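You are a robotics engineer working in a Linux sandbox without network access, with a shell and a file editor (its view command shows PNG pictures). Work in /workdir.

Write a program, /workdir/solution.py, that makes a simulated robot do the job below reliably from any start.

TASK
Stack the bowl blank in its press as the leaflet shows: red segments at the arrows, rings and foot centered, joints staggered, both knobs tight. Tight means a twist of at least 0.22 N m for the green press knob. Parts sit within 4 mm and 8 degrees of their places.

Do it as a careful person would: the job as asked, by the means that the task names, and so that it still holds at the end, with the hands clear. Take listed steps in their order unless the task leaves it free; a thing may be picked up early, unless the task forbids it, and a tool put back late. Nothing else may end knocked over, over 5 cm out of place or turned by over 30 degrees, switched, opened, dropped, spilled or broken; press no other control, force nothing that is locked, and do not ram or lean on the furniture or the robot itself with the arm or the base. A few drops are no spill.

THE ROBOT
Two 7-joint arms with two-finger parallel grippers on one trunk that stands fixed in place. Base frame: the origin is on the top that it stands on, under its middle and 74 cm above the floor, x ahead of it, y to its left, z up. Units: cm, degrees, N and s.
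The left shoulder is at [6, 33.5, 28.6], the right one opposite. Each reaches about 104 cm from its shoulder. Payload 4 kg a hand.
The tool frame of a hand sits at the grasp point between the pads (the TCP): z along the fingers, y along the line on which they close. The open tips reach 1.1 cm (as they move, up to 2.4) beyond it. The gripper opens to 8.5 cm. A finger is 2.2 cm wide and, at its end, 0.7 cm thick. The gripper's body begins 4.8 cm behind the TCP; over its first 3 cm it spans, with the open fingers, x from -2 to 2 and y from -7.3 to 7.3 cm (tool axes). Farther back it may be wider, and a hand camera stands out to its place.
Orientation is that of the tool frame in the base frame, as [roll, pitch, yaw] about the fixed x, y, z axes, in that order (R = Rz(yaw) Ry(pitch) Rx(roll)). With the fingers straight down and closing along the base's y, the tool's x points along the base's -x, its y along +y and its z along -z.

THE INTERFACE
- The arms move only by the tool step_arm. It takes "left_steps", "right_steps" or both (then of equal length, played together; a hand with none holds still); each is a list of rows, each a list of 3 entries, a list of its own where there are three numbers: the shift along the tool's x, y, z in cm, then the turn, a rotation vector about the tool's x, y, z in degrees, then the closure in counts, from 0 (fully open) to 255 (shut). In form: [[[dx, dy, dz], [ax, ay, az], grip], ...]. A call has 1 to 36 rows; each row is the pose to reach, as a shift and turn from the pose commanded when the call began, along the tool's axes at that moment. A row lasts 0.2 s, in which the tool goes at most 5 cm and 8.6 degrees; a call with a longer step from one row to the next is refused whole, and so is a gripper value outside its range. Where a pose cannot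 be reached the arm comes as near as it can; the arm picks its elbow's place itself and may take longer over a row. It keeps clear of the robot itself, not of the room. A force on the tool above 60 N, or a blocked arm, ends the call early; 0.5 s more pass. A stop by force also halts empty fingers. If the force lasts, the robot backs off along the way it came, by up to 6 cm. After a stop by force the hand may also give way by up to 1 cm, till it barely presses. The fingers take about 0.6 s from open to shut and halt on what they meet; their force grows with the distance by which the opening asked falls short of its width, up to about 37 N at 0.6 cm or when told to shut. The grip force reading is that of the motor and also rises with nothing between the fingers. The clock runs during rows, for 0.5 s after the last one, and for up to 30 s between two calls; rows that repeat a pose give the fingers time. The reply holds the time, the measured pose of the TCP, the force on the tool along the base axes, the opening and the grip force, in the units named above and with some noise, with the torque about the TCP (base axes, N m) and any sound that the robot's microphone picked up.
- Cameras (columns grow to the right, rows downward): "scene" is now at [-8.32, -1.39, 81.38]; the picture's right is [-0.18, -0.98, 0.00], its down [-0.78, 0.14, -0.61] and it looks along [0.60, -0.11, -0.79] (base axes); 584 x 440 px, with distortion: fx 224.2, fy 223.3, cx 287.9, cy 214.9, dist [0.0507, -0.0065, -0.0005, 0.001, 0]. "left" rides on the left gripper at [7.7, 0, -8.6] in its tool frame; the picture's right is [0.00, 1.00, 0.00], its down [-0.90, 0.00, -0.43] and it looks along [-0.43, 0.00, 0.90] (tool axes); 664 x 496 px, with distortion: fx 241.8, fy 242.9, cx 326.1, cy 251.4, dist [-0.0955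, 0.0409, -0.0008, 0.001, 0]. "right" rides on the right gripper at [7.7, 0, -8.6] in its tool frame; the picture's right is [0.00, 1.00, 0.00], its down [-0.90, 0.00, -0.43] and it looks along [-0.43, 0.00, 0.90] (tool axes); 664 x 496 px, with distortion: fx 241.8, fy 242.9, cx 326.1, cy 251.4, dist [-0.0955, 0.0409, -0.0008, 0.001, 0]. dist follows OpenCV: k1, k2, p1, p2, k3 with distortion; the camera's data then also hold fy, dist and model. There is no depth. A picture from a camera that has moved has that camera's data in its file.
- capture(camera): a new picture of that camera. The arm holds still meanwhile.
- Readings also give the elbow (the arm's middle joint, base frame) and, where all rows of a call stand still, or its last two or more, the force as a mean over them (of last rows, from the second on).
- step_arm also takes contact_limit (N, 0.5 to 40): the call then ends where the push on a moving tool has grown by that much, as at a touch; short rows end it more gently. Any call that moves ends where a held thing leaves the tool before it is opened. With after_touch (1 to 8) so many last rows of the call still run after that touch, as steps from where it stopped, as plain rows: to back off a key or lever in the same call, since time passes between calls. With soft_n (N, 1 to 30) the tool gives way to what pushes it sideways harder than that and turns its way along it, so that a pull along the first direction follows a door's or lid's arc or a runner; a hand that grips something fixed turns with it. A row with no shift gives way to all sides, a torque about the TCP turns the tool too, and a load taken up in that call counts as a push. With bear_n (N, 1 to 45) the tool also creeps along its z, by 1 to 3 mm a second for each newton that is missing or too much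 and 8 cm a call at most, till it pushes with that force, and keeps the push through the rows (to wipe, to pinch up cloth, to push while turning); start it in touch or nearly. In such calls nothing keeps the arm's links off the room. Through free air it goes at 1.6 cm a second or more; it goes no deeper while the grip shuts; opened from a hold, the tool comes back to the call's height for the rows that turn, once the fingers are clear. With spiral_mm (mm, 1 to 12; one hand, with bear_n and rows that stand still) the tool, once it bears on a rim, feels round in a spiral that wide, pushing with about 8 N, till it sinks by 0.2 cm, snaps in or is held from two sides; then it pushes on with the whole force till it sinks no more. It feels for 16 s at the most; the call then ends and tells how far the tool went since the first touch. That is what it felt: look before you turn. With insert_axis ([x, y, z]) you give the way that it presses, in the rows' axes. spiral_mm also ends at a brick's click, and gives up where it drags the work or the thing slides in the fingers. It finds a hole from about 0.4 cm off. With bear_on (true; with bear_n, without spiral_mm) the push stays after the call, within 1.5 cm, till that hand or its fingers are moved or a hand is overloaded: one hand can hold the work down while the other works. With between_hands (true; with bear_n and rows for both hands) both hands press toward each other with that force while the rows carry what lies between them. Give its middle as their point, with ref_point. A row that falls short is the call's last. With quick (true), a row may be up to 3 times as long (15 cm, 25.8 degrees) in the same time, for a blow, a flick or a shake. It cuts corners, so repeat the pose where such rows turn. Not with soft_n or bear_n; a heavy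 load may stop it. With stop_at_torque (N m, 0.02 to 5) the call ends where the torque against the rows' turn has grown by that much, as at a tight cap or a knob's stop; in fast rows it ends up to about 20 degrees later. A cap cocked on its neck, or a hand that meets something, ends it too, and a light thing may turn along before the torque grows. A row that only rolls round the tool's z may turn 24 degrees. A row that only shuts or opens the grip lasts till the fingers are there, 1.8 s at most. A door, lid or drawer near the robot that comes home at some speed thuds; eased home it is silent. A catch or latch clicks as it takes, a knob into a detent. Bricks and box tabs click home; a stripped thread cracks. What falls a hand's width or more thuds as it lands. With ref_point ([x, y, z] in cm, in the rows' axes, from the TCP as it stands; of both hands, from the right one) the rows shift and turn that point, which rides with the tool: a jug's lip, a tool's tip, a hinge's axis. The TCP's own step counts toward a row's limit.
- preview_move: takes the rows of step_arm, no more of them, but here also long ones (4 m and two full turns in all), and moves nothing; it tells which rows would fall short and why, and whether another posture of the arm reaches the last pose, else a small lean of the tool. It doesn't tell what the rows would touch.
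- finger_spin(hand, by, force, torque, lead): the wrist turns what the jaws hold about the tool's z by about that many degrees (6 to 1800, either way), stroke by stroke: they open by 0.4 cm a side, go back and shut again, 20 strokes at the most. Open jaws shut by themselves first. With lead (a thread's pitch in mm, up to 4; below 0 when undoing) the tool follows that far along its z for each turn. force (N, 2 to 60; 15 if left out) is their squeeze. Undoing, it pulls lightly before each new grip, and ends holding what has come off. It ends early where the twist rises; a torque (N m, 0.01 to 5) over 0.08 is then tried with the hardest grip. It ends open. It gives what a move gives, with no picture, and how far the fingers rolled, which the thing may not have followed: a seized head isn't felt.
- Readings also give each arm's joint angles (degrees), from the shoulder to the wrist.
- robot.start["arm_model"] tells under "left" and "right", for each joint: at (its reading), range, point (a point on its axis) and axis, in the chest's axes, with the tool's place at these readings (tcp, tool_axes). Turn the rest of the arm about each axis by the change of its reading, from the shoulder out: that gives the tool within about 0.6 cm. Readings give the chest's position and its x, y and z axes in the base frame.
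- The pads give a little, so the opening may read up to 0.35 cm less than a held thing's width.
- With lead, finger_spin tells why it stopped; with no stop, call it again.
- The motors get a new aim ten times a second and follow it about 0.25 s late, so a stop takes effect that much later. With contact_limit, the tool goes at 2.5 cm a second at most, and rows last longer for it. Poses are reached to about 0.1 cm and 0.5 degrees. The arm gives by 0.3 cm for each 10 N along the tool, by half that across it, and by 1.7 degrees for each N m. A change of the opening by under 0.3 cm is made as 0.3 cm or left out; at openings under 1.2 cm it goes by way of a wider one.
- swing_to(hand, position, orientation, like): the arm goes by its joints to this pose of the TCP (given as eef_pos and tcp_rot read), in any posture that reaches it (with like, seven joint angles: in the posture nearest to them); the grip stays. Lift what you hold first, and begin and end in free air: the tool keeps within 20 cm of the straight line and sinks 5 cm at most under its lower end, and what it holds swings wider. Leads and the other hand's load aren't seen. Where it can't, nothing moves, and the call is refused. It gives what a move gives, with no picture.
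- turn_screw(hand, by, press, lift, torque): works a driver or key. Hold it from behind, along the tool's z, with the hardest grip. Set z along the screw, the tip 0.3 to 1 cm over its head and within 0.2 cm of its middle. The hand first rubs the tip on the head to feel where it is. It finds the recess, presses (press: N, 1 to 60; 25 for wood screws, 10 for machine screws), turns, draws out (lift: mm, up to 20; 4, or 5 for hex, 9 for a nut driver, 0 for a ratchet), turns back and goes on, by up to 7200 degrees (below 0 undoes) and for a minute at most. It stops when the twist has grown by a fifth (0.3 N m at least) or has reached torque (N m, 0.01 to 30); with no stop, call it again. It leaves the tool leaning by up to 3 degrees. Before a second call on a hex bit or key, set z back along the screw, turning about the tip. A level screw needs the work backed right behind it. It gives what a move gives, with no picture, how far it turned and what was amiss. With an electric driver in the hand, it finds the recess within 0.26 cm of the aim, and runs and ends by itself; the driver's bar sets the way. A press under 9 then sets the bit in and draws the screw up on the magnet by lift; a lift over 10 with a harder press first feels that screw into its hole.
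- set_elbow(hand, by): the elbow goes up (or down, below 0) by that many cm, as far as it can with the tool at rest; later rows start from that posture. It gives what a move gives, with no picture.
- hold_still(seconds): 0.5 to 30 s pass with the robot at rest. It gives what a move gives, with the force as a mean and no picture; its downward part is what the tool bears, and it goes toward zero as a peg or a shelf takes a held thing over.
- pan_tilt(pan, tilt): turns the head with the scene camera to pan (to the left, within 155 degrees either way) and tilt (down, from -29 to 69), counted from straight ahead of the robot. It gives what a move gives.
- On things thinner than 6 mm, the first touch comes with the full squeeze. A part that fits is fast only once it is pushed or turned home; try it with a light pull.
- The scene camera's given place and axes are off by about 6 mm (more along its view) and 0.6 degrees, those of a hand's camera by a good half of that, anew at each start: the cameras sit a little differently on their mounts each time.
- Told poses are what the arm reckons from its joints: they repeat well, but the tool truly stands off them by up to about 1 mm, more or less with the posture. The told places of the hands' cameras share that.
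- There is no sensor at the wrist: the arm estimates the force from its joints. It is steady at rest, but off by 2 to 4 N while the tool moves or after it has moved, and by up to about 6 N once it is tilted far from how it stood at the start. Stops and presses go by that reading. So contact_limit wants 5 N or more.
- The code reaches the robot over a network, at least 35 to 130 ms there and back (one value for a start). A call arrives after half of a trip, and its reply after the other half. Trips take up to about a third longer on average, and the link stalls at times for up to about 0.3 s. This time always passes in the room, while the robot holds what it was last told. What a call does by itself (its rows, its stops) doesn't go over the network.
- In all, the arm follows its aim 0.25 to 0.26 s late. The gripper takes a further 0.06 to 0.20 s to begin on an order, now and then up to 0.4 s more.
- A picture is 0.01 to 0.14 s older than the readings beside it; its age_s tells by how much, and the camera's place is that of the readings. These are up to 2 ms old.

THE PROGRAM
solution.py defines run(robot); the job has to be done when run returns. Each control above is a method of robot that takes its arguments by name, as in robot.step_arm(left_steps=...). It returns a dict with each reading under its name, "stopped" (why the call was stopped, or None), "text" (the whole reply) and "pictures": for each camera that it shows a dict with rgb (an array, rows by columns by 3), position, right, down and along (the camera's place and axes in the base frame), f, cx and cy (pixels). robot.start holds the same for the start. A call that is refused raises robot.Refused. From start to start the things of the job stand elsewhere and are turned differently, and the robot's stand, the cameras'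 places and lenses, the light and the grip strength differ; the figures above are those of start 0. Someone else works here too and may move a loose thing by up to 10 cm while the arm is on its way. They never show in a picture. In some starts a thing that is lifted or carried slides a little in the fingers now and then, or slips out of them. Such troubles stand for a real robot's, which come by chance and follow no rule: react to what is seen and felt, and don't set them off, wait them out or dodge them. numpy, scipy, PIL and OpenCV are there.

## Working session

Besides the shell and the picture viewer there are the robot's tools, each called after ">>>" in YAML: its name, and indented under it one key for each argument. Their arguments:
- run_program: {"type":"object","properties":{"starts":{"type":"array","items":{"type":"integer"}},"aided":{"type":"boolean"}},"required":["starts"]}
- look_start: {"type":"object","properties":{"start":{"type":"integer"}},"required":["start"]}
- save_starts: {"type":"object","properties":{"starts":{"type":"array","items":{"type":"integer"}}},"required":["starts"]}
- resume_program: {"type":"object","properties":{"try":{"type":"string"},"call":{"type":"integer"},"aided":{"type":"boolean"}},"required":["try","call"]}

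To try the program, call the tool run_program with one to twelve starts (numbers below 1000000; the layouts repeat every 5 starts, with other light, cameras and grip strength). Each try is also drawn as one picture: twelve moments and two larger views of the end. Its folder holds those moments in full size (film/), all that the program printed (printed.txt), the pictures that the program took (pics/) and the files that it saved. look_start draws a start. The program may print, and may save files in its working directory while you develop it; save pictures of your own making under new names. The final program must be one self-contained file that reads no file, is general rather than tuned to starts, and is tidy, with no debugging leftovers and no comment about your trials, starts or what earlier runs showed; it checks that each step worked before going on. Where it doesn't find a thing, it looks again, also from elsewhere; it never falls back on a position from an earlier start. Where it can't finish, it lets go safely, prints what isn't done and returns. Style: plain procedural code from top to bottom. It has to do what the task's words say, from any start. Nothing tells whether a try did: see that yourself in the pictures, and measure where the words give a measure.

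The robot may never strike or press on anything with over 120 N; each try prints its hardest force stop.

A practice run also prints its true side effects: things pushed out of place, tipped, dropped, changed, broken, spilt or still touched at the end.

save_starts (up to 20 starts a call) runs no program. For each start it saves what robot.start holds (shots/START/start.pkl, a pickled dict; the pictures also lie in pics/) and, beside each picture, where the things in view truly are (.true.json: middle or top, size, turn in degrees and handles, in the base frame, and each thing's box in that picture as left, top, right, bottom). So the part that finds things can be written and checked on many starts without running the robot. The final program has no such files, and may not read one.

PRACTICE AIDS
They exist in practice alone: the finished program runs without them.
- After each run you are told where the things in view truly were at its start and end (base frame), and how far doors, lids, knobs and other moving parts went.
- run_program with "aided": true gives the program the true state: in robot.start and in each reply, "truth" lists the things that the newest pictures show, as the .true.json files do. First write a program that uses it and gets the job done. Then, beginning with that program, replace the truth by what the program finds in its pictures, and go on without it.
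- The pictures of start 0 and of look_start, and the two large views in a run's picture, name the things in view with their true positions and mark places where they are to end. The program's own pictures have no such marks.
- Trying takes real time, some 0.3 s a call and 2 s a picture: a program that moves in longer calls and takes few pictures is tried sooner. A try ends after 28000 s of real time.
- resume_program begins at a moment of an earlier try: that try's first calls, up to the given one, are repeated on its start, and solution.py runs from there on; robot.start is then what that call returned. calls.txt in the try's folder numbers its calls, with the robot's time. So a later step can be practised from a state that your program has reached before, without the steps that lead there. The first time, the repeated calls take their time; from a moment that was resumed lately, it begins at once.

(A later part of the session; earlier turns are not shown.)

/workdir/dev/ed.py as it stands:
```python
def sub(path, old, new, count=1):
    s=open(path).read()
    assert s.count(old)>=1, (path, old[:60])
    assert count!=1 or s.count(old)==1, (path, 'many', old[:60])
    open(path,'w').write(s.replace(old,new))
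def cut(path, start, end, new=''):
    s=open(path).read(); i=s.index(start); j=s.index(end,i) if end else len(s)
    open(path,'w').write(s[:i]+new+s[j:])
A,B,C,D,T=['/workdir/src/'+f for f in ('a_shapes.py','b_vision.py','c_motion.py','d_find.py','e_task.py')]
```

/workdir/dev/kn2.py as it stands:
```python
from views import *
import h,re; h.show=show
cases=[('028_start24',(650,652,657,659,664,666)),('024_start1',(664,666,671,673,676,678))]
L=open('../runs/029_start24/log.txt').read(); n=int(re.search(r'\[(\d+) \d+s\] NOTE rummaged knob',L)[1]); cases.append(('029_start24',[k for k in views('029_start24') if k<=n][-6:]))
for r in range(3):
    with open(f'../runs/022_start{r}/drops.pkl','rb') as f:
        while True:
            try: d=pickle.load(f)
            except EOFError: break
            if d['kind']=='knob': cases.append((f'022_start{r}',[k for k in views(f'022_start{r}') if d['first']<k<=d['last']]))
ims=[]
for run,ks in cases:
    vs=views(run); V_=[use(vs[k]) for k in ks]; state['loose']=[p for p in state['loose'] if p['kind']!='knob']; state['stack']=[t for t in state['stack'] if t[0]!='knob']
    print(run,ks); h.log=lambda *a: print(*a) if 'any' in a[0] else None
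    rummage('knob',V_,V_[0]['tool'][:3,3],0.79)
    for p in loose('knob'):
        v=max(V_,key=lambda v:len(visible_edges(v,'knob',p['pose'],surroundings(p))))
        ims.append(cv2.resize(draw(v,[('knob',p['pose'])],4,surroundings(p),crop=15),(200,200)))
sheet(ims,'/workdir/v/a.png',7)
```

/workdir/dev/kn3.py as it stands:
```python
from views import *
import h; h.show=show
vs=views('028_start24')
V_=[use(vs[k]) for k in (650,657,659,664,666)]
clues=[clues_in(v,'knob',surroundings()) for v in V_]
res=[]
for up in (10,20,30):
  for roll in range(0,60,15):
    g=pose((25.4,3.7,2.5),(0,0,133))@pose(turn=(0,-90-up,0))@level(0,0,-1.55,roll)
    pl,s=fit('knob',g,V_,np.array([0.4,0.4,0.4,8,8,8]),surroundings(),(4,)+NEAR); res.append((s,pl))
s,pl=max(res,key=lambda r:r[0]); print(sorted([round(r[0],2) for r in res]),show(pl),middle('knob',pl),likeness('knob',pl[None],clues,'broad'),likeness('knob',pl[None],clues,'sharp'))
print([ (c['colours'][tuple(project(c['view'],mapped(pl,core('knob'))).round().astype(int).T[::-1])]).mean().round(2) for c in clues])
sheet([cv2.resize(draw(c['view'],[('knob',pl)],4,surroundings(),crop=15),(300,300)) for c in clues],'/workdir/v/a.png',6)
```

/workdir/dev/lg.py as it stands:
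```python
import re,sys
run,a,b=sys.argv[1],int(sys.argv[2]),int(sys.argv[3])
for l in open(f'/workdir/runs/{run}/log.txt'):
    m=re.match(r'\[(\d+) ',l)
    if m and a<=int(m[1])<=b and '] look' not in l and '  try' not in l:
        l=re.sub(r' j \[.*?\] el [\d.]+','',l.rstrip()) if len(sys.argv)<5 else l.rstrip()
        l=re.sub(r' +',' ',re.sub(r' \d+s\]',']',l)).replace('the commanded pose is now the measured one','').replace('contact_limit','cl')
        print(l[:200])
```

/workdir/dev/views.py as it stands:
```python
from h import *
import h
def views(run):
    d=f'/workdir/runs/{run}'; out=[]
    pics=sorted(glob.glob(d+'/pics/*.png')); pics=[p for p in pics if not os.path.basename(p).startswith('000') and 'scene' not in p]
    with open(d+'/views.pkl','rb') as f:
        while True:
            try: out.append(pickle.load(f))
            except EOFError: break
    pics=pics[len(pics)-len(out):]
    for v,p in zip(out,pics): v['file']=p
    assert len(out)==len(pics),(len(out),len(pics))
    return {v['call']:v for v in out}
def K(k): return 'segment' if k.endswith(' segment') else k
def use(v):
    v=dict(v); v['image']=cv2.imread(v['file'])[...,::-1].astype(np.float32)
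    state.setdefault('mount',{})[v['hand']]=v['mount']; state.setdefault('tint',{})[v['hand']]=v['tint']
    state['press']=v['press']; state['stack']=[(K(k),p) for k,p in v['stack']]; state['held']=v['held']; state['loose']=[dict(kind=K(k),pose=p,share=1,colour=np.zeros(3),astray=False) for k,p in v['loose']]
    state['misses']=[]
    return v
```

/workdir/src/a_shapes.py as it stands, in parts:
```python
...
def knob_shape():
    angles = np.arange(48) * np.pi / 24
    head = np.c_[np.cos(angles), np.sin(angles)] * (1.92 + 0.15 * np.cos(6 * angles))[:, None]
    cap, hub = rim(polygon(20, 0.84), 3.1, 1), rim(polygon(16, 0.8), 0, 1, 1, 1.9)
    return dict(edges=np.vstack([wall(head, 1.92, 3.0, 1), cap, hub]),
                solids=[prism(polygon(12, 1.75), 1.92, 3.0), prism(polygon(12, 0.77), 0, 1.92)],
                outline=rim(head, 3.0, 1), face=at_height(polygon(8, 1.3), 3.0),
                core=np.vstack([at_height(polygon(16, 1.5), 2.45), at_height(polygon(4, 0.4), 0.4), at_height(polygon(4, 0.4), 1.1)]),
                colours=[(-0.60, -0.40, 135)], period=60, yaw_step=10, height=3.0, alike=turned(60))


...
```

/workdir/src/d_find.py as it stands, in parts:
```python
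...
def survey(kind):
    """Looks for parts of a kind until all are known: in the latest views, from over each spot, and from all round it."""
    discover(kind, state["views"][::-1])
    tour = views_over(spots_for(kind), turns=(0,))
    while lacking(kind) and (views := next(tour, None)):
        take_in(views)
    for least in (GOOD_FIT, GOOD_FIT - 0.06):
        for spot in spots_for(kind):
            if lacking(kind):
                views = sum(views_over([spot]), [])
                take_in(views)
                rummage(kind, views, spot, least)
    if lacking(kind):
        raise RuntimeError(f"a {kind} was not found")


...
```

View /workdir/v/a.png

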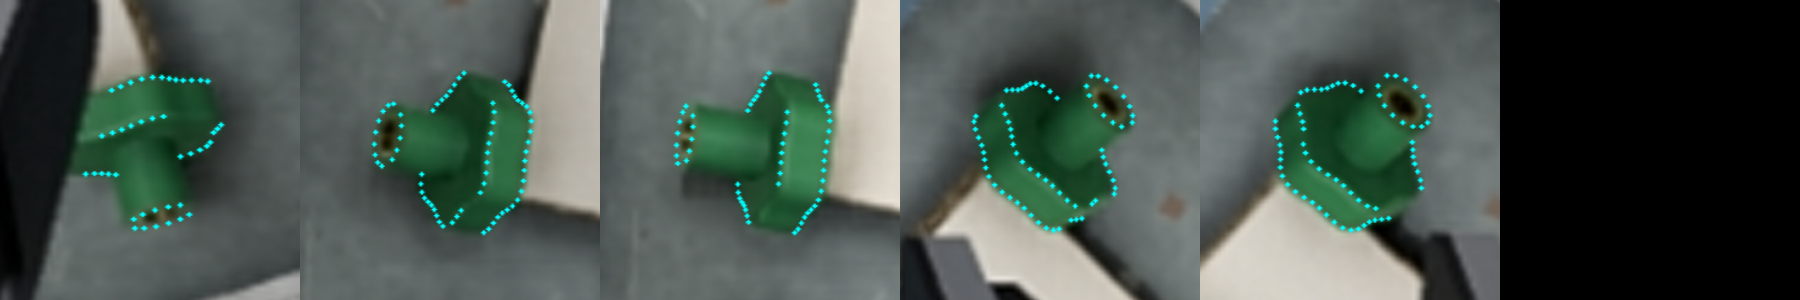

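```bash
cd /workdir; PYTHONPATH=dev python3 - <<'E'
from ed import *
sub(A,'colours=[(-0.60, -0.40, 135)]','colours=[(-0.60, -0.40, 135), (-0.80, -0.55, 80)]')
E
cd dev; python3 kn3.py | cut -c150-; python3 kn2.py | grep -v True | cut -c1-120
```

```text
loat64(0.85), np.float64(0.85), np.float64(0.85), np.float64(0.87)] (24.48 4.48 3.58 | yaw -87.4 lean 127.4) [25.36  3.68  2.67] [0.54] [0.45]

028_start24 (650, 652, 657, 659, 664, 666)
   any pose knob (24.49 4.48 3.63 | yaw 93.0 lean 128.0) [25.36  3.67  2.71] 0.84 5 False
   any pose knob (13.44 -13.73 1.13 | yaw -134.2 lean 3.8) [ 13.4  -13.64   2.63] 0.98 4 False
024_start1 (664, 666, 671, 673, 676, 678)
   any pose knob (32.31 -4.16 13.73 | yaw 41.8 lean 1.9) [32.27 -4.13 15.23] 0.87 6 False
029_start24 [670, 672, 677, 679, 684, 686]
   any pose knob (25.79 -6.68 0.77 | yaw 42.9 lean 8.2) [25.6  -6.76  2.25] 0.84 6 False
   any pose knob (13.38 -13.59 1.11 | yaw -74.3 lean 1.4) [ 13.34 -13.57   2.61] 0.94 4 False
022_start0 [341, 343, 346, 348, 352, 354]
   any pose knob (15.53 -11.44 3.02 | yaw 33.1 lean 87.0) [ 14.74 -10.17   3.1 ] 0.78 6 False
   any pose knob (7.58 -19.19 0.87 | yaw 104.3 lean 1.9) [  7.63 -19.18   2.37] 0.96 6 False
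022_start0 [367, 369, 373, 375, 379, 381]
   any pose knob (45.23 8.68 2.83 | yaw -102.2 lean 53.1) [46.11  7.86  3.73] 0.98 5 False
022_start1 [317, 319, 322, 324, 329, 331]
   any pose knob (37.39 7.47 4.59 | yaw -160.0 lean 88.3) [37.81  6.03  4.64] 0.79 4 False
   any pose knob (37.38 7.44 4.70 | yaw 13.0 lean 87.7) [37.8   6.    4.76] 0.80 4 False
   any pose knob (7.57 -19.04 0.93 | yaw 45.2 lean 0.8) [  7.57 -19.02   2.43] 0.96 5 False
022_start1 [343, 345, 350, 352, 357, 359]
   any pose knob (37.36 7.41 4.68 | yaw 21.0 lean 87.9) [37.79  5.98  4.73] 0.82 6 False
022_start2 [319, 321, 325, 327, 331, 333]
   any pose knob (30.36 -6.28 3.73 | yaw -11.6 lean 162.6) [30.04 -6.6   2.3 ] 0.94 6 False
   any pose knob (8.33 -20.10 0.92 | yaw 44.4 lean 3.5) [  8.36 -20.02   2.42] 0.96 5 False
022_start2 [346, 348, 351, 353, 357, 359]
   any pose knob (30.40 -6.26 3.55 | yaw -130.4 lean 163.1) [30.09 -6.56  2.11] 0.88 5 False
   any pose knob (3.62 -8.02 1.88 | yaw 3.5 lean 88.5) [ 3.65 -9.52  1.92] 0.84 5 False
```

```bash
cd /workdir; PYTHONPATH=dev python3 - <<'E'
from ed import *
sub(D,'GOOD_FIT - 0.06','GOOD_FIT - 0.08')
E
grep -E "NOTE (INJECT|LOST|rummaged|set down) (bar|large)|placed foot" runs/024_start0/log.txt | cut -c1-130 | head -12; ls runs/024_start0/state_* | tail -5;  python3 dev/lg.py 029_start24 690 830 | grep -E -B9 -A3 "put failed knob" | cut -c1-170 | head -60
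```

```text
[693 1450s] NOTE INJECT large ring 9 23 (51.72 4.80 17.58 | yaw -138.2 lean 0.1) [[54.9, 3.0, 3.4]]
[693 1450s] NOTE LOST large ring (47.21 0.99 20.33 | yaw -48.2 lean 170.1)
[759 1553s] NOTE rummaged large ring (54.54 3.04 2.56 | yaw 16.4 lean 19.9) [54.82  2.92  3.41] 0.97 True
[767 1581s] NOTE set down large ring (67.00 13.22 0.90 | yaw 101.6 lean 0.0)
[803 1635s] NOTE set down large ring (66.86 13.45 0.90 | yaw 161.0 lean 0.0)
[857 1712s] placed foot
[866 1730s] NOTE INJECT bar 17 36 (44.07 6.92 17.71 | yaw -32.6 lean 25.1) [[49.1, 9.7, 4.7]]
[866 1730s] NOTE LOST bar (44.86 6.42 20.32 | yaw -32.6 lean 179.9)
[931 1840s] NOTE rummaged bar (48.56 8.72 4.32 | yaw 151.0 lean 67.6) [49.08  9.6   4.74] 0.94 True
[938 1884s] NOTE set down bar (72.02 28.58 2.28 | yaw -138.3 lean 50.3)
[1044 2128s] NOTE rummaged bar (71.67 26.74 2.83 | yaw 42.6 lean 90.1) [72.42 25.93  2.82] 0.88 True
[1051 2169s] NOTE set down bar (72.41 28.77 2.28 | yaw -168.3 lean 50.3)
runs/024_start0/state_645.pkl
runs/024_start0/state_679.pkl
runs/024_start0/state_827.pkl
runs/024_start0/state_842.pkl
runs/024_start0/state_857.pkl
[739] NOTE slid knob 0.97 [ 0.16 0. -0.22] [-0.16 2.83 0.05]
[739] held knob (51.41 11.58 15.00 | yaw 42.7 lean 2.9) 0.97 change [ 0.3 -0.01 0.22] [-0.16 -2.83 -0.05]
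[739] press (42.75 3.57 -0.02 | yaw 42.7 lean 0.0) 0.99
[740] move l [51.17 11.33 17.35] h43 err [-0.01 0.02 0.01 0.14 0.02 0.07] F [0.2 1.3 1.2] w 3.76
[741] held knob (51.19 11.38 14.79 | yaw 42.6 lean 0.0) 0.96 change [-0. -0. -0.] [-0.04 -0.01 -0.04]
[741] press (42.74 3.57 0.01 | yaw 42.7 lean 0.1) 0.95
[742] move l [51.19 11.35 16.97] h43 err [-0.05 0.01 -0.02 0.18 -0.12 -0.1 ] F [0.2 1.6 0.7] w 3.76
[743] move l [51.19 11.35 15.87] h43 err [-0.01 -0.02 1.03 0.25 -0.19 -0.1 ] F [-0.9 1.8 0.3] w 3.76 {'cl': 6} stopped in row 6 (left hand): the force on the tool changed
[743] knob touch 0.23
[743] NOTE put failed knob (0, 0)
[744] move l [51.18 11.33 17.36] h43 err [ 0. 0.01 -0.04 -0.07 -0.07 0. ] F [-0.8 0.8 -1. ] w 3.76
[745] held knob (51.21 11.37 14.75 | yaw 42.6 lean 0.1) 0.97 change [ 0. -0. -0.] [-0.04 -0.01 -0.02]
[745] press (42.70 3.59 -0.05 | yaw 42.7 lean 0.1) 0.97
[746] move l [51.08 11.3 16.97] h43 err [ 0.02 0. 0.01 -0.4 0.3 -0.1 ] F [-0.3 -0.4 1.4] w 3.76
[747] move l [51.08 11.3 15.87] h43 err [ 0.02 0. 1.04 -0.34 0.23 -0.1 ] F [-0.3 1.6 1.4] w 3.76 {'cl': 6} stopped in row 6 (left hand): the force on the tool changed by 
[747] knob touch 0.24
[747] NOTE put failed knob (-0.1, 0)
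[748] move l [51.1 11.3 17.31] h43 err [ 0.02 0. 0.02 0. 0. -0. ] F [-0.1 1.7 -1.1] w 3.76
[749] held knob (51.13 11.30 14.76 | yaw 42.7 lean 0.7) 0.96 change [-0. -0. -0.] [-0.03 -0. 0.02]
[749] press (42.74 3.56 -0.01 | yaw 42.7 lean 0.1) 0.99
```

```bash
cd /workdir && cp -r src src_029 && wc -l src/*.py && cat src/a_shapes.py
```

```text
  254 src/a_shapes.py
  337 src/b_vision.py
  399 src/c_motion.py
  239 src/d_find.py
  611 src/e_task.py
   15 src/z_debug.py
 1855 total
"""Stacks the segmented bowl blank in its press and clamps it.

Lengths are in cm and angles in degrees. A pose is a 4 x 4 matrix. Every thing is found by
matching its edges in the pictures of the hand cameras.
"""
import functools
import itertools

import cv2
import numpy as np
from scipy.optimize import linear_sum_assignment
from scipy.spatial import ConvexHull
from scipy.spatial.transform import Rotation


# ---------------------------------------------------------------- geometry

def pose(position=(0, 0, 0), turn=(0, 0, 0)):
    matrix = np.eye(4)
    matrix[:3, :3] = cv2.Rodrigues(np.radians(np.asarray(turn, float)))[0]
    matrix[:3, 3] = position
    return matrix


def level(x, y, z, yaw=0.0):
    return pose((x, y, z), (0, 0, yaw))


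def inverse(matrix):
    return np.linalg.inv(matrix)


def mapped(matrix, points):
    return np.asarray(points, float) @ matrix[:3, :3].T + matrix[:3, 3]


def shifted(matrix, by):
    return pose(by) @ matrix


def nudged(matrix, change):
    """The pose shifted by change[:3] and turned about its own origin by change[3:], in base axes."""
    result = pose(turn=change[3:]) @ matrix
    result[:3, 3] = matrix[:3, 3] + change[:3]
    return result


def raised(matrix, z):
    return shifted(matrix, (0, 0, z - matrix[2, 3]))


def turn_of(matrix):
    return Rotation.from_matrix(matrix[:3, :3]).as_rotvec(degrees=True)


def difference(matrix, other):
    """The change that nudges the other pose into this one."""
    return np.r_[matrix[:3, 3] - other[:3, 3], turn_of(matrix @ inverse(other))]


def yaw_of(matrix):
    return np.degrees(np.arctan2(matrix[1, 0], matrix[0, 0]))


def lean_of(matrix):
    return np.degrees(np.arccos(np.clip(matrix[2, 2], -1, 1)))


def wrapped(angle, period=360.0):
    return (angle + period / 2) % period - period / 2


def apart(first, second):
    return np.linalg.norm(first[:3, 3] - second[:3, 3])


# ---------------------------------------------------------------- the things

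MAT_TOP, BOARD_TOP, FENCE_TOP, ROD_TOP = 0.9, 2.1, 2.7, 14.1
ROD_X, ROD_RADIUS, THREAD_MM = 11.5, 0.4, 1.25
GROOVE_RADIUS = 6.6
REVERSIBLE = ("segment", "large ring", "small ring", "bar")
PARTS = {"knob": 2, "bar": 1, "foot": 1, "small ring": 1, "large ring": 1, "segment": 12}
SEGMENT = np.array([[1.2, -2.05], [1.2, 2.05], [-1.2, 1.41], [-1.2, -1.41]])
# Colours are log(red / green), log(blue / green) and the green value.
WOODS = [(0.61, -0.28, 105), (0.27, -0.20, 100), (0.04, -0.08, 220)]


def polygon(sides, apothem):
    angles = (np.arange(sides) + 0.5) * 2 * np.pi / sides
    return np.c_[np.cos(angles), np.sin(angles)] * apothem / np.cos(np.pi / sides)


def rectangle(half_x, half_y):
    return polygon(4, 1) * (half_x, half_y)


def at_height(outline, z):
    return np.c_[outline, np.full(len(outline), float(z))]


def solid(corners):
    """The planes of the convex body round the corners; inside, all of them read below zero."""
    return np.unique(ConvexHull(corners).equations.round(5), axis=0)


def prism(outline, low, high):
    return solid(np.vstack([at_height(outline, low), at_height(outline, high)]))


def hoop(inner, outer, low, high):
    inside, outside = polygon(12, inner), polygon(12, outer)
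    return [prism(np.array([inside[i - 1], inside[i], outside[i], outside[i - 1]]), low, high) for i in range(12)]


def rim(outline, z, step, facing=0, rise=0):
    """Samples of a level edge, as rows of: point, direction, its wall's normal, the rise to that wall's other edge."""
    rows = []
    for start, end in zip(outline, np.roll(outline, -1, 0)):
        length = np.linalg.norm(end - start)
        dx, dy = (end - start) / length
        count = max(1, round(length / step) - 1)
        for share in (np.arange(count) + 1) / (count + 1):
            rows.append([*(start + share * (end - start)), z, dx, dy, 0, facing * dy, -facing * dx, 0, rise])
    return np.array(rows)


def wall(outline, low, high, step, facing=1):
    return np.vstack([rim(outline, high, step, facing, low - high), rim(outline, low, step, facing, high - low)])


def turned(step):
    return [level(0, 0, 0, angle) for angle in range(0, 360, step)]


# A shape holds: edges and solids to fit it by; outline, face and colours to search for it by, in steps of
# yaw_step over its period; and alike, the poses of the thing in the shape's frame that look the same.

def segment_shape():
    uprights = [[x, y, z, 0, 0, 1, 0, 0, 0, 0] for x, y in SEGMENT for z in np.linspace(0.4, 1.8, 5)]
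    return dict(edges=np.vstack([wall(SEGMENT, 0, 2.2, 0.24), uprights]), solids=[prism(SEGMENT, 0, 2.2)],
                outline=rim(SEGMENT, 2.2, 0.5), face=at_height(np.vstack([0.3 * SEGMENT, 0.7 * SEGMENT]), 2.2),
                colours=WOODS, period=360, yaw_step=8, height=2.2, alike=turned(360))


def ring_shape(inner, outer, colour):
    inside, outside = polygon(12, inner), polygon(12, outer)
    return dict(edges=np.vstack([wall(outside, 0, 1.8, 0.6), wall(inside, 0, 1.8, 0.45, -1)]),
                solids=hoop(inner, outer, 0, 1.8), outline=np.vstack([rim(outside, 1.8, 1.2), rim(inside, 1.8, 0.8)]),
                face=at_height(polygon(12, (inner + outer) / 2), 1.8),
                colours=[colour], period=30, yaw_step=5, height=1.8, alike=turned(30))


def foot_shape():
    disc, tenon = polygon(64, 4.4), polygon(40, 2.2)
    return dict(edges=np.vstack([wall(disc, 0, 1.2, 1), rim(tenon, 2.8, 1)]),
                solids=[prism(polygon(16, 4.3), 0, 1.2), prism(polygon(16, 2.15), 1.2, 2.8)],
                outline=rim(disc, 1.2, 1), face=at_height(np.vstack([polygon(8, 3.6), polygon(4, 1)]), 1.2),
                colours=[(0.30, -0.20, 75)], period=1, yaw_step=1, height=2.8, alike=turned(30))


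def bar_shape():
    outline, hole = rectangle(13.3, 1.8), polygon(12, 0.48)
    holes = [rim(hole + (x, 0), 2.2, 1) for x in (-ROD_X, ROD_X)]
    ends = [row for row in wall(outline, 0, 2.2, 0.3) if abs(row[4]) > 0.5]
    sides = [row for row in wall(outline, 0, 2.2, 0.8) if abs(row[4]) < 0.5]
    return dict(edges=np.vstack([ends, sides, *holes]), solids=[prism(outline, 0, 2.2)],
                outline=np.vstack([rim(outline, 2.2, 2), [row for row in ends if row[2] > 0]]),
                face=at_height(np.c_[np.linspace(-10, 10, 9), np.zeros(9)], 2.2),
                colours=[(0.09, -0.15, 205)], period=180, yaw_step=1.5, height=2.2, alike=turned(180))


def knob_shape():
    angles = np.arange(48) * np.pi / 24
    head = np.c_[np.cos(angles), np.sin(angles)] * (1.92 + 0.15 * np.cos(6 * angles))[:, None]
    cap, hub = rim(polygon(20, 0.84), 3.1, 1), rim(polygon(16, 0.8), 0, 1, 1, 1.9)
    return dict(edges=np.vstack([wall(head, 1.92, 3.0, 1), cap, hub]),
                solids=[prism(polygon(12, 1.75), 1.92, 3.0), prism(polygon(12, 0.77), 0, 1.92)],
                outline=rim(head, 3.0, 1), face=at_height(polygon(8, 1.3), 3.0),
                core=np.vstack([at_height(polygon(16, 1.5), 2.45), at_height(polygon(4, 0.4), 0.4), at_height(polygon(4, 0.4), 1.1)]),
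                colours=[(-0.60, -0.40, 135), (-0.80, -0.55, 80)], period=60, yaw_step=10, height=3.0, alike=turned(60))


def press_shape():
    board, outer, inner, disc = rectangle(13.5, 10), polygon(12, 9.23), polygon(12, 7.9), polygon(12, 5.35)
    rods = [prism(polygon(8, ROD_RADIUS) + (x, 0), BOARD_TOP, ROD_TOP) for x in (-ROD_X, ROD_X)]
    edges = [rim(board, BOARD_TOP, 1.2), wall(outer, BOARD_TOP, FENCE_TOP, 0.7),
             wall(inner, BOARD_TOP, FENCE_TOP, 0.7, -1), wall(disc, BOARD_TOP, FENCE_TOP, 0.6)]
    shafts = [(x, 0, z) for x in (-ROD_X, ROD_X) for z in np.arange(ROD_TOP, BOARD_TOP, -0.5)]
    return dict(edges=np.vstack(edges), spikes=np.vstack([at_height(polygon(4, 0.3), 0) + point for point in shafts]),
                solids=[prism(board, 0, BOARD_TOP), prism(disc, BOARD_TOP, FENCE_TOP), *rods,
                        *hoop(7.9, 9.23, BOARD_TOP, FENCE_TOP)],
                outline=np.vstack([rim(o, FENCE_TOP, 3) for o in (outer, inner, disc, board)]),
                face=at_height(np.vstack([polygon(12, 8.3), polygon(6, 1.5)]), FENCE_TOP),
                colours=[(0.20, -0.35, 155)], period=180, yaw_step=3, height=FENCE_TOP)


SHAPES = {
    "press": press_shape(),
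    "segment": segment_shape(),
    "large ring": ring_shape(4.6, 7.2, (0.26, -0.30, 165)),
    "small ring": ring_shape(3.0, 6.0, (0.09, -0.13, 210)),
    "foot": foot_shape(),
    "bar": bar_shape(),
    "knob": knob_shape(),
}


def core(kind):
    """Points inside a thing."""
    return SHAPES[kind].get("core", np.vstack([SHAPES[kind]["face"] * (1, 1, share) for share in (0.3, 0.6, 0.9)]))


def middle(kind, place):
    return mapped(place, (0, 0, SHAPES[kind]["height"] / 2))


def heights(kind, place):
    return mapped(place, SHAPES[kind]["edges"][:, :3])[:, 2]


def twins(kind):
    """All poses of a part in its own frame that look the same, upside down too."""
    flips = [pose((0, 0, SHAPES[kind]["height"]), (180, 0, 0))] * (kind in REVERSIBLE)
    return [flip @ alike for flip in [np.eye(4)] + flips for alike in SHAPES[kind]["alike"]]


def radius_of(kind):
    return np.linalg.norm(SHAPES[kind]["edges"][:, :2], axis=1).max()


def tip_length(width):
    """How far the finger tips reach beyond the grasp point at this opening."""
    return np.sqrt(5.75 ** 2 - (width / 2 - 0.565) ** 2) - 3.3


@functools.lru_cache(maxsize=None)
def hand_corners(width):
    """The hand as convex bodies in the tool frame, the two pads first."""
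    half, tip = width / 2, tip_length(width)
    pad = [(half, tip), (half + 0.7, tip), (half + 0.9, tip - 3.75), (half, tip - 3.75)]
    finger = [(half, tip - 3.6), (half + 1.5, tip - 3.6), (half + 3.1, tip - 4.9), (half + 3.1, tip - 5.6), (half, tip - 5.6)]
    links = [(half, tip - 5.0), (half + 3.1, tip - 5.0), (6.4 + 0.15 * (width - 2.4), -6.9), (4.0, -10), (0.5, -10), (0.5, -8)]
    bodies = [[(x, side * y, z) for x in (-depth, depth) for y, z in outline]
              for outline, depth in ((pad, 1.1), (finger, 1.4), (links, 1.95)) for side in (-1, 1)]
    bodies.append([(x, y, z) for x, y in rectangle(2, 4) for z in (-5.6, -10)])
    bodies.append([(x, y, z) for x, y in polygon(12, 4.2) for z in (-8.5, -31)])
    bodies.append([(x, y, z) for x in (3, 10) for y in (-2.3, 2.3) for z in (-8.5, -14)])
    return [np.array(body, float) for body in bodies]


@functools.lru_cache(maxsize=None)
def hand_solids(width):
    return [solid(corners) for corners in hand_corners(width)]
```

```bash
cd /workdir && cat src/b_vision.py; cat dev/build.py
```

```text
# ---------------------------------------------------------------- seeing

# What the program knows as it goes; run() fills it.
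state = {}


def make_view(hand, picture, width):
    told = pose(picture["position"])
    told[:3, :3] = Rotation.from_matrix(np.array([picture[axis] for axis in ("right", "down", "along")]).T).as_matrix()
    return dict(hand=hand, told=told, image=np.asarray(picture["rgb"], np.float32), width=round(width, 1),
                lens=(picture["f"], picture.get("fy", picture["f"]), picture["cx"], picture["cy"]),
                dist=picture.get("dist", np.zeros(5)), tool=told @ inverse(state["camera on tool"].get(hand, np.eye(4))))


def camera_of(view):
    return view["told"] @ state["mount"][view["hand"]]


def project(view, points, camera=None):
    """Pixels of points in the base frame; points outside the field of view land far off the picture."""
    camera = camera_of(view) if camera is None else camera
    local = (points - camera[:3, 3]) @ camera[:3, :3]
    depth = np.maximum(local[..., 2], 1e-3)
    x, y = np.clip(local[..., 0] / depth, -3, 3), np.clip(local[..., 1] / depth, -3, 3)
    k1, k2, p1, p2, k3 = view["dist"]
    r2 = x * x + y * y
    radial = 1 + np.minimum(r2, 4) * (k1 + np.minimum(r2, 4) * (k2 + np.minimum(r2, 4) * k3))
    fx, fy, cx, cy = view["lens"]
    return np.stack([fx * (x * radial + 2 * p1 * x * y + p2 * (r2 + 2 * x * x)) + cx,
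                     fy * (y * radial + 2 * p2 * x * y + p1 * (r2 + 2 * y * y)) + cy], -1)


def sample(image, pixels):
    pixels = np.asarray(pixels, np.float32)
    return cv2.remap(image, pixels[..., 0], pixels[..., 1], cv2.INTER_CUBIC, borderMode=cv2.BORDER_REPLICATE)


def entry(points, ends, place, solids, grow):
    """At which share of the way from each point to its end one meets the solids at this place; infinite if never."""
    to_local = inverse(place)
    points, ends = mapped(to_local, points), mapped(to_local, ends)
    result = np.full(len(points), np.inf)
    for planes in solids:
        start = points @ planes[:, :3].T + planes[:, 3] - grow
        rate = ends @ planes[:, :3].T + planes[:, 3] - grow - start
        cross = -start / np.where(np.abs(rate) < 1e-9, 1e-9, rate)
        inward, outward = np.where(rate < -1e-9, cross, 0).max(1).clip(0), np.where(rate >= -1e-9, cross, 1).min(1).clip(None, 1)
        result = np.where(inward < outward, np.minimum(result, inward), result)
    return result


def shadowed(points, eye, place, solids, grow):
    """Which points the solids at this place hide from the eye."""
    return np.isfinite(entry(points, eye, place, solids, grow))


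def in_sight(view, points, others=()):
    """Which points are in the picture and hidden neither by the hand nor by the other things."""
    pixels = project(view, points)
    height, width = view["image"].shape[:2]
    seen = (pixels > 5).all(1) & (pixels < (width - 6, height - 6)).all(1)
    eye = camera_of(view)[:3, 3]
    blockers = [(view["tool"], hand_solids(view["width"])[:-1], 0.15)]
    blockers += [(place, SHAPES[kind]["solids"], 0.08) for kind, place in others]
    for place, solids, grow in blockers:
        seen[seen] = ~shadowed(points[seen], eye, place, solids, grow)
    return seen


def visible_edges(view, kind, place, others=()):
    """The edge samples of a thing that the view should show. A wall seen very flat shows only its far edge."""
    edges, eye = SHAPES[kind]["edges"], camera_of(view)[:3, 3]
    sight = mapped(inverse(place), eye) - edges[:, :3]
    distance = np.linalg.norm(sight, axis=1)
    facing = (sight * edges[:, 6:9]).sum(1) / distance
    wall_pixels = facing * np.abs(edges[:, 9] * sight[:, 2]) / distance ** 2 * view["lens"][0]
    shown = np.where(edges[:, 9] * sight[:, 2] > 0, facing > 0, (wall_pixels <= 0) | (wall_pixels > 2))
    edges = edges[shown & (np.abs((sight * edges[:, 3:6]).sum(1)) < 0.93 * distance)]
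    points = mapped(place, edges[:, :3])
    return edges[in_sight(view, points, others) & ~shadowed(points, eye, place, SHAPES[kind]["solids"], -0.02)]


def match_edges(view, place, edges, reach):
    """For edge samples: the model point, the nearby edge pixel across it, and the edge's normal."""
    if not len(edges):
        return np.zeros((0, 3)), np.zeros((0, 2)), np.zeros((0, 2))
    pixels = project(view, mapped(place, edges[:, :3]))
    along = project(view, mapped(place, edges[:, :3] + 0.01 * edges[:, 3:6])) - pixels
    along /= np.linalg.norm(along, axis=1)[:, None] + 1e-12
    across = along[:, ::-1] * (1, -1)
    steps = np.arange(-reach - 1, reach + 1.01, 0.25)
    profile = sum(sample(view["image"], (pixels + side * along)[:, None] + steps[:, None] * across[:, None])
                  for side in (-1, 0, 1)) / 3
    slope, steps = np.linalg.norm(profile[:, 4:] - profile[:, :-4], axis=2), steps[3:-3]
    before, here, after = slope[:, :-2], slope[:, 1:-1], slope[:, 2:]
    worth = np.where((here >= before) & (here > after), np.sqrt(here) * np.exp(-1.4 * (steps / reach) ** 2), 0)
    rows, best = np.arange(len(edges)), worth.argmax(1)
    before, here, after = before[rows, best], here[rows, best], after[rows, best]
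    offset = steps[best] + 0.125 * (before - after) / np.minimum(before - 2 * here + after, -1e-6)
    found = (worth.max(1) > 0) & (here > 5)
    return edges[found, :3], (pixels + offset[:, None] * across)[found], across[found]


def edge_errors(view, place, matches, camera=None):
    points, pixels, across = matches
    return ((project(view, mapped(place, points), camera) - pixels) * across).sum(1)


def improved(errors, values, slack, reach):
    """A few robust Gauss-Newton steps; the values are drawn toward zero as their slack tells."""
    for _ in range(3):
        now = errors(values)
        slopes = np.array([errors(values + 1e-3 * step) - now for step in np.eye(len(values))]).T / 1e-3
        weighted = slopes.T / (1 + (now / max(0.3, reach / 4)) ** 2)
        values = values - np.linalg.solve(weighted @ slopes + np.diag(slack ** -2.0), weighted @ now + values / slack ** 2)
    return values


ON_FLOOR = np.array([2, 2, 0.08, 0.3, 0.3, 20])
NEAR, FAR = (3, 2, 1.5), (6, 4, 3, 2, 1.5)


def fit(kind, place, views, slack=ON_FLOOR, others=(), reaches=FAR, fewest=0):
    """Fits a thing's edges to the views. Gives its pose and the share of its edges that were found.

    The slack tells how far it may shift along and turn about its own axes. The share
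    counts on at least the fewest edge samples, so that a pose gains nothing by hiding some.
    """
    def moved(change):
        return place @ pose(change[:3], change[3:])

    values = np.zeros(6)
    for reach in reaches:
        edges = [visible_edges(view, kind, moved(values), others) for view in views]
        matches = [match_edges(view, moved(values), rows, reach) for view, rows in zip(views, edges)]

        def errors(trial):
            return np.concatenate([edge_errors(view, moved(trial), m) for view, m in zip(views, matches)])

        values = improved(errors, values, slack, reach)
    expected = max(sum(len(rows) for rows in edges), fewest, 0.15 * len(SHAPES[kind]["edges"]))
    tolerance = max(0.7, 0.06 * views[0]["lens"][0] / apart(camera_of(views[0]), place))
    return moved(values), (np.abs(errors(values)) < tolerance).sum() / expected


def support(kind, place, view, others, fewest):
    """A quick score of a pose: how near the edges in the view lie to those of the thing."""
    edges = visible_edges(view, kind, place, others)
    errors = edge_errors(view, place, match_edges(view, place, edges, 3))
    return np.exp(-(errors / 1.8) ** 2).sum() / max(len(edges), fewest, 1)


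def best_fit(kind, expected, guesses, view, slack, others=()):
    """Fits the most promising of many guesses round the expected pose, and gives the best."""
    fewest = len(visible_edges(view, kind, expected, others))
    ranked = sorted(guesses, key=lambda guess: -support(kind, guess, view, others, fewest))
    return max((fit(kind, guess, [view], slack, others, (4,) + NEAR, fewest) for guess in ranked[:6]), key=lambda f: f[1])


def calibrate(views, press):
    """Finds how the camera of these views sits on its mount, together with the pose of the press."""
    hand = views[0]["hand"]
    slack = np.array([0.5] * 6 + [2, 2, 0.03, 0.03, 0.03, 5] + [0.03] * 6 * len(views))
    values = np.zeros(len(slack))
    for reach in (10, 8, 6, 5, 4, 3, 2, 1.5, 1.5):
        now = nudged(press, values[6:12])
        matches = [match_edges(view, now, visible_edges(view, "press", now), reach) for view in views]

        def errors(trial):
            mount, place = pose(trial[:3], trial[3:6]), nudged(press, trial[6:12])
            return np.concatenate([edge_errors(view, place, m, nudged(view["told"] @ mount, wobble))
                                   for view, m, wobble in zip(views, matches, trial[12:].reshape(-1, 6))])

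        values = improved(errors, values, slack, reach)
        state["mount"][hand] = pose(values[:3], values[3:6])
    return nudged(press, values[6:12]), (np.abs(errors(values)) < 0.7).mean()


def shade(rgb):
    logs = np.log(np.maximum(rgb, 0) + 4)
    return np.stack([logs[..., 0] - logs[..., 1], logs[..., 2] - logs[..., 1], logs[..., 1]], -1)


def colour_at(view, points, others=()):
    points = points[in_sight(view, points, others)]
    if not len(points):
        return np.full(3, np.nan)
    return np.median(shade(sample(cv2.blur(view["image"], (3, 3)), project(view, points)[None])[0]), 0) - state["tint"][view["hand"]]


def colour_miss(kind, colour):
    """How far a colour is from the nearest one of the kind, in steps of its usual spread. Glare bleaches it."""
    misses = []
    for red, blue, green in SHAPES[kind]["colours"]:
        brighter = colour[..., 2] - np.log(green + 4)
        fade, vivid = np.exp(-0.85 * np.maximum(brighter, 0)), np.hypot(red, blue)
        misses.append(((colour[..., 0] - red * fade) / (0.035 + 0.09 * vivid)) ** 2
                      + ((colour[..., 1] - blue * fade) / (0.05 + 0.1 * vivid)) ** 2 + (brighter / 0.3) ** 2)
    return np.sqrt(np.min(misses, 0))


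def colour_map(view, kind, image):
    """How well each pixel has a colour of the kind, from 0 to 1."""
    return 1 / (1 + (colour_miss(kind, shade(image) - state["tint"][view["hand"]]) / 3.5) ** 4)


def edge_maps(image):
    """For each of twelve directions, how clearly each pixel lies on an edge that runs that way, from 0 to 1."""
    d_row, d_column = np.gradient(image, axis=(0, 1))
    maps = []
    for angle in np.arange(12) * np.pi / 12:
        across = np.linalg.norm(np.sin(angle) * d_row - np.cos(angle) * d_column, axis=2)
        along = np.linalg.norm(np.cos(angle) * d_row + np.sin(angle) * d_column, axis=2)
        strength = np.maximum(across - along, 0)
        maps.append(strength / (strength + 6))
    return np.array(maps, np.float32)


def candidates(view, kind, floor, centre, radius, count):
    """Level poses of a kind on this floor whose outline and colour match the view best."""
    shape, cell = SHAPES[kind], 0.15
    outline, face = shape["outline"], shape["face"]
    border = int(np.linalg.norm(outline[:, :2], axis=1).max() / cell) + 2
    size = 2 * int(radius / cell) + 1
    line = (np.arange(size + 2 * border) - border - size // 2) * cell
    xs, ys = np.meshgrid(centre[0] + line, centre[1] + line, indexing="ij")
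    ground = np.stack([xs, ys, np.full(xs.shape, floor + outline[0, 2])], -1)
    plan = cv2.GaussianBlur(sample(view["image"], project(view, ground)), (0, 0), 0.8)
    coarse = ground[::4, ::4]
    seen = in_sight(view, coarse.reshape(-1, 3)).reshape(coarse.shape[:2])
    seen = cv2.erode(seen.repeat(4, 0).repeat(4, 1).astype(np.uint8), np.ones((7, 7)))[:len(xs), :len(xs)] > 0
    edges = np.where(seen, edge_maps(plan), 0.25).astype(np.float32)
    colours = np.where(seen, colour_map(view, kind, plan), 0.3).astype(np.float32)

    def window(image, point):
        i, j = np.round(point[:2] / cell).astype(int) + border
        return image[i:i + size, j:j + size]

    best, best_yaw = np.zeros((size, size), np.float32), np.zeros((size, size))
    for yaw in np.arange(0, shape["period"], shape["yaw_step"]):
        turn = level(0, 0, 0, yaw)
        bins = np.round((np.degrees(np.arctan2(outline[:, 4], outline[:, 3])) + yaw) / 15).astype(int) % 12
        score = sum(window(edges[b], point) for b, point in zip(bins, mapped(turn, outline[:, :3]))) / len(outline)
        score *= sum(window(colours, point) for point in mapped(turn, face)) / len(face)
        best_yaw[score > best] = yaw
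        best = np.maximum(best, score)
    found = []
    while len(found) < count and best.max() > 0.2:
        i, j = np.unravel_index(best.argmax(), best.shape)
        found.append(level(xs[i + border, j + border], ys[i + border, j + border], floor, best_yaw[i, j]))
        cv2.circle(best, (int(j), int(i)), int(1.5 / cell), 0, -1)
    return found


def clues_in(view, kind, others):
    """What speaks for a part of the kind in a view: its colour, and edges that the other things don't account for."""
    known = np.zeros(view["image"].shape[:2], np.uint8)
    for index, (other, place) in enumerate(others):
        edges = visible_edges(view, other, place, others[:index] + others[index + 1:])
        ends = [project(view, mapped(place, edges[:, :3] + side * edges[:, 3:6])) for side in (-0.4, 0.4)]
        cv2.polylines(known, np.stack(ends, 1).round().astype(np.int32), False, 1, 3)
    image = cv2.GaussianBlur(view["image"], (0, 0), 0.7)
    sharp = np.minimum(edge_maps(image), np.where(known, 0.3, 1).astype(np.float32))
    broad = np.maximum(sharp, 0.7 * np.maximum(np.roll(sharp, 1, 0), np.roll(sharp, -1, 0)))
    broad = np.array([cv2.GaussianBlur(cv2.dilate(layer, np.ones((3, 3))), (0, 0), 1.5) for layer in broad])
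    return dict(view=view, sharp=sharp, broad=broad, busy=sharp.max(0), colours=colour_map(view, kind, image))


@functools.lru_cache(maxsize=None)
def aspects(kind):
    """Some edge samples of a kind, directions from all round, and which of the samples show from each direction."""
    edges = SHAPES[kind]["edges"][np.linspace(0, len(SHAPES[kind]["edges"]) - 1, 50).astype(int)]
    sides = Rotation.random(300, 0).apply((0, 0, 1))
    return edges, sides, np.array([~shadowed(edges[:, :3], 100 * side, np.eye(4), SHAPES[kind]["solids"], -0.02) for side in sides])


def likeness(kind, places, clues, grain):
    """Scores many poses of a part at once, by the sharp or the broad edges of the clues."""
    edges, sides, showing = aspects(kind)
    points, ahead, inner = (local @ places[:, :3, :3].transpose(0, 2, 1) + places[:, None, :3, 3]
                            for local in (edges[:, :3], edges[:, :3] + 0.05 * edges[:, 3:6], core(kind)[::2]))
    total = 0
    for clue in clues:
        view = clue["view"]
        pixels, limit = project(view, points), np.array(view["image"].shape[1::-1]) - 1
        bins = np.round(np.arctan2(*(project(view, ahead) - pixels).T) * 12 / np.pi).astype(int) % 12
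        (x, y), (u, v) = (np.clip(p.round(), 0, limit).astype(int).T for p in (pixels, project(view, inner)))
        sight = np.einsum("ni,nij->nj", camera_of(view)[:3, 3] - places[:, :3, 3], places[:, :3, :3])
        shown = showing[(sight @ sides.T).argmax(1)].T
        total += np.average(clue[grain][bins, y, x], 0, shown) * clue["colours"][v, u].mean(0)
    return total / len(clues)


def tumbles(kind, place):
    """The poses that a part may have after a fall, with each of its sides up, round the same middle."""
    turns = Rotation.create_group("O").as_rotvec(degrees=True) if kind in ("segment", "knob") else [(0, 0, 0)]
    centre = pose(middle(kind, np.eye(4)))
    return np.array([place @ centre @ pose(turn=turn) @ inverse(centre) for turn in [*turns] + [(90, 0, 0)] * (kind == "bar")])


def climb(kind, guess, clues):
    """The poses near the guess that match the clues best, found by random steps that grow finer."""
    centre, chance = pose(middle(kind, np.eye(4))), np.random.default_rng(0)
    points = SHAPES[kind]["edges"][:, :3] - centre[:3, 3]
    arms = np.array([np.linalg.norm(np.delete(points, axis, 1), axis=1).max() for axis in range(3)])
    places = np.resize(tumbles(kind, guess), (96, 4, 4))
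    for count, step in ((96, 0.9), (64, 0.5), (48, 0.35), (32, 0.25), (24, 0.18), (16, 0.12), (12, 0.08)):
        changes = np.tile(np.eye(4), (count * 40, 1, 1))
        changes[:, :3, 3] = chance.normal(0, step, (count * 40, 3))
        changes[:, :3, :3] = Rotation.from_rotvec(chance.normal(0, step, (count * 40, 3)) / arms).as_matrix()
        changes[::40] = np.eye(4)
        trials = places[:count].repeat(40, 0) @ centre @ changes @ inverse(centre)
        scores = likeness(kind, trials, clues, "broad" if step > 0.2 else "sharp").reshape(count, 40)
        places = trials[40 * np.arange(count) + scores.argmax(1)][np.argsort(-scores.max(1))]
    return places[:(scores.max(1) > 0.33).sum()]


def fit_any_pose(kind, guess, clues, others):
    """Fits a part that may lie on any side or lean. Gives its pose and the share of its edges that were found."""
    def best(places):
        fits = [fit(kind, place, views, np.array([0.4, 0.4, 0.4, 8, 8, 8]), others, (4,) + NEAR) for place in places]
        return max(fits, key=lambda f: f[1], default=(guess, 0))

    def patterned(place):
        pixels = [project(view, mapped(place, core(kind)))[None] for view in views]
        return kind != "knob" and np.median([sample(clue["busy"], at) for clue, at in zip(clues, pixels)]) > 0.5

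    views = [clue["view"] for clue in clues]
    place, share = best([place for place in climb(kind, guess, clues)[:6] if not patterned(place)])
    if share > 0.6:
        alike = tumbles(kind, place)
        place, share = best(alike[np.argsort(-likeness(kind, alike, clues, "broad"))[:8]])
        top = pose((*middle(kind, place)[:2], heights(kind, place).max()))
        place, share = best([top @ pose(turn=(x, y, 0)) @ inverse(top) @ place for x in (-15, 0, 15) for y in (-15, 0, 15)])
    return place, 0 if patterned(place) or heights(kind, place).min() < -0.4 else share
import glob,sys,re
final=len(sys.argv)>1 and sys.argv[1]=='final'
s=''.join(open(f).read() for f in sorted(glob.glob('/workdir/src/[a-e]_*.py')))
if final: s=''.join(l for l in s.splitlines(True) if not l.rstrip().endswith('#D'))
else: s+=open('/workdir/src/z_debug.py').read()
for f in sys.argv[1:]:
    if f.endswith('.py'): s+='\n\n'+open(f).read()
compile(s,'solution.py','exec'); open('/workdir/solution.py','w').write(s); print(len(s.splitlines()),'lines')
```

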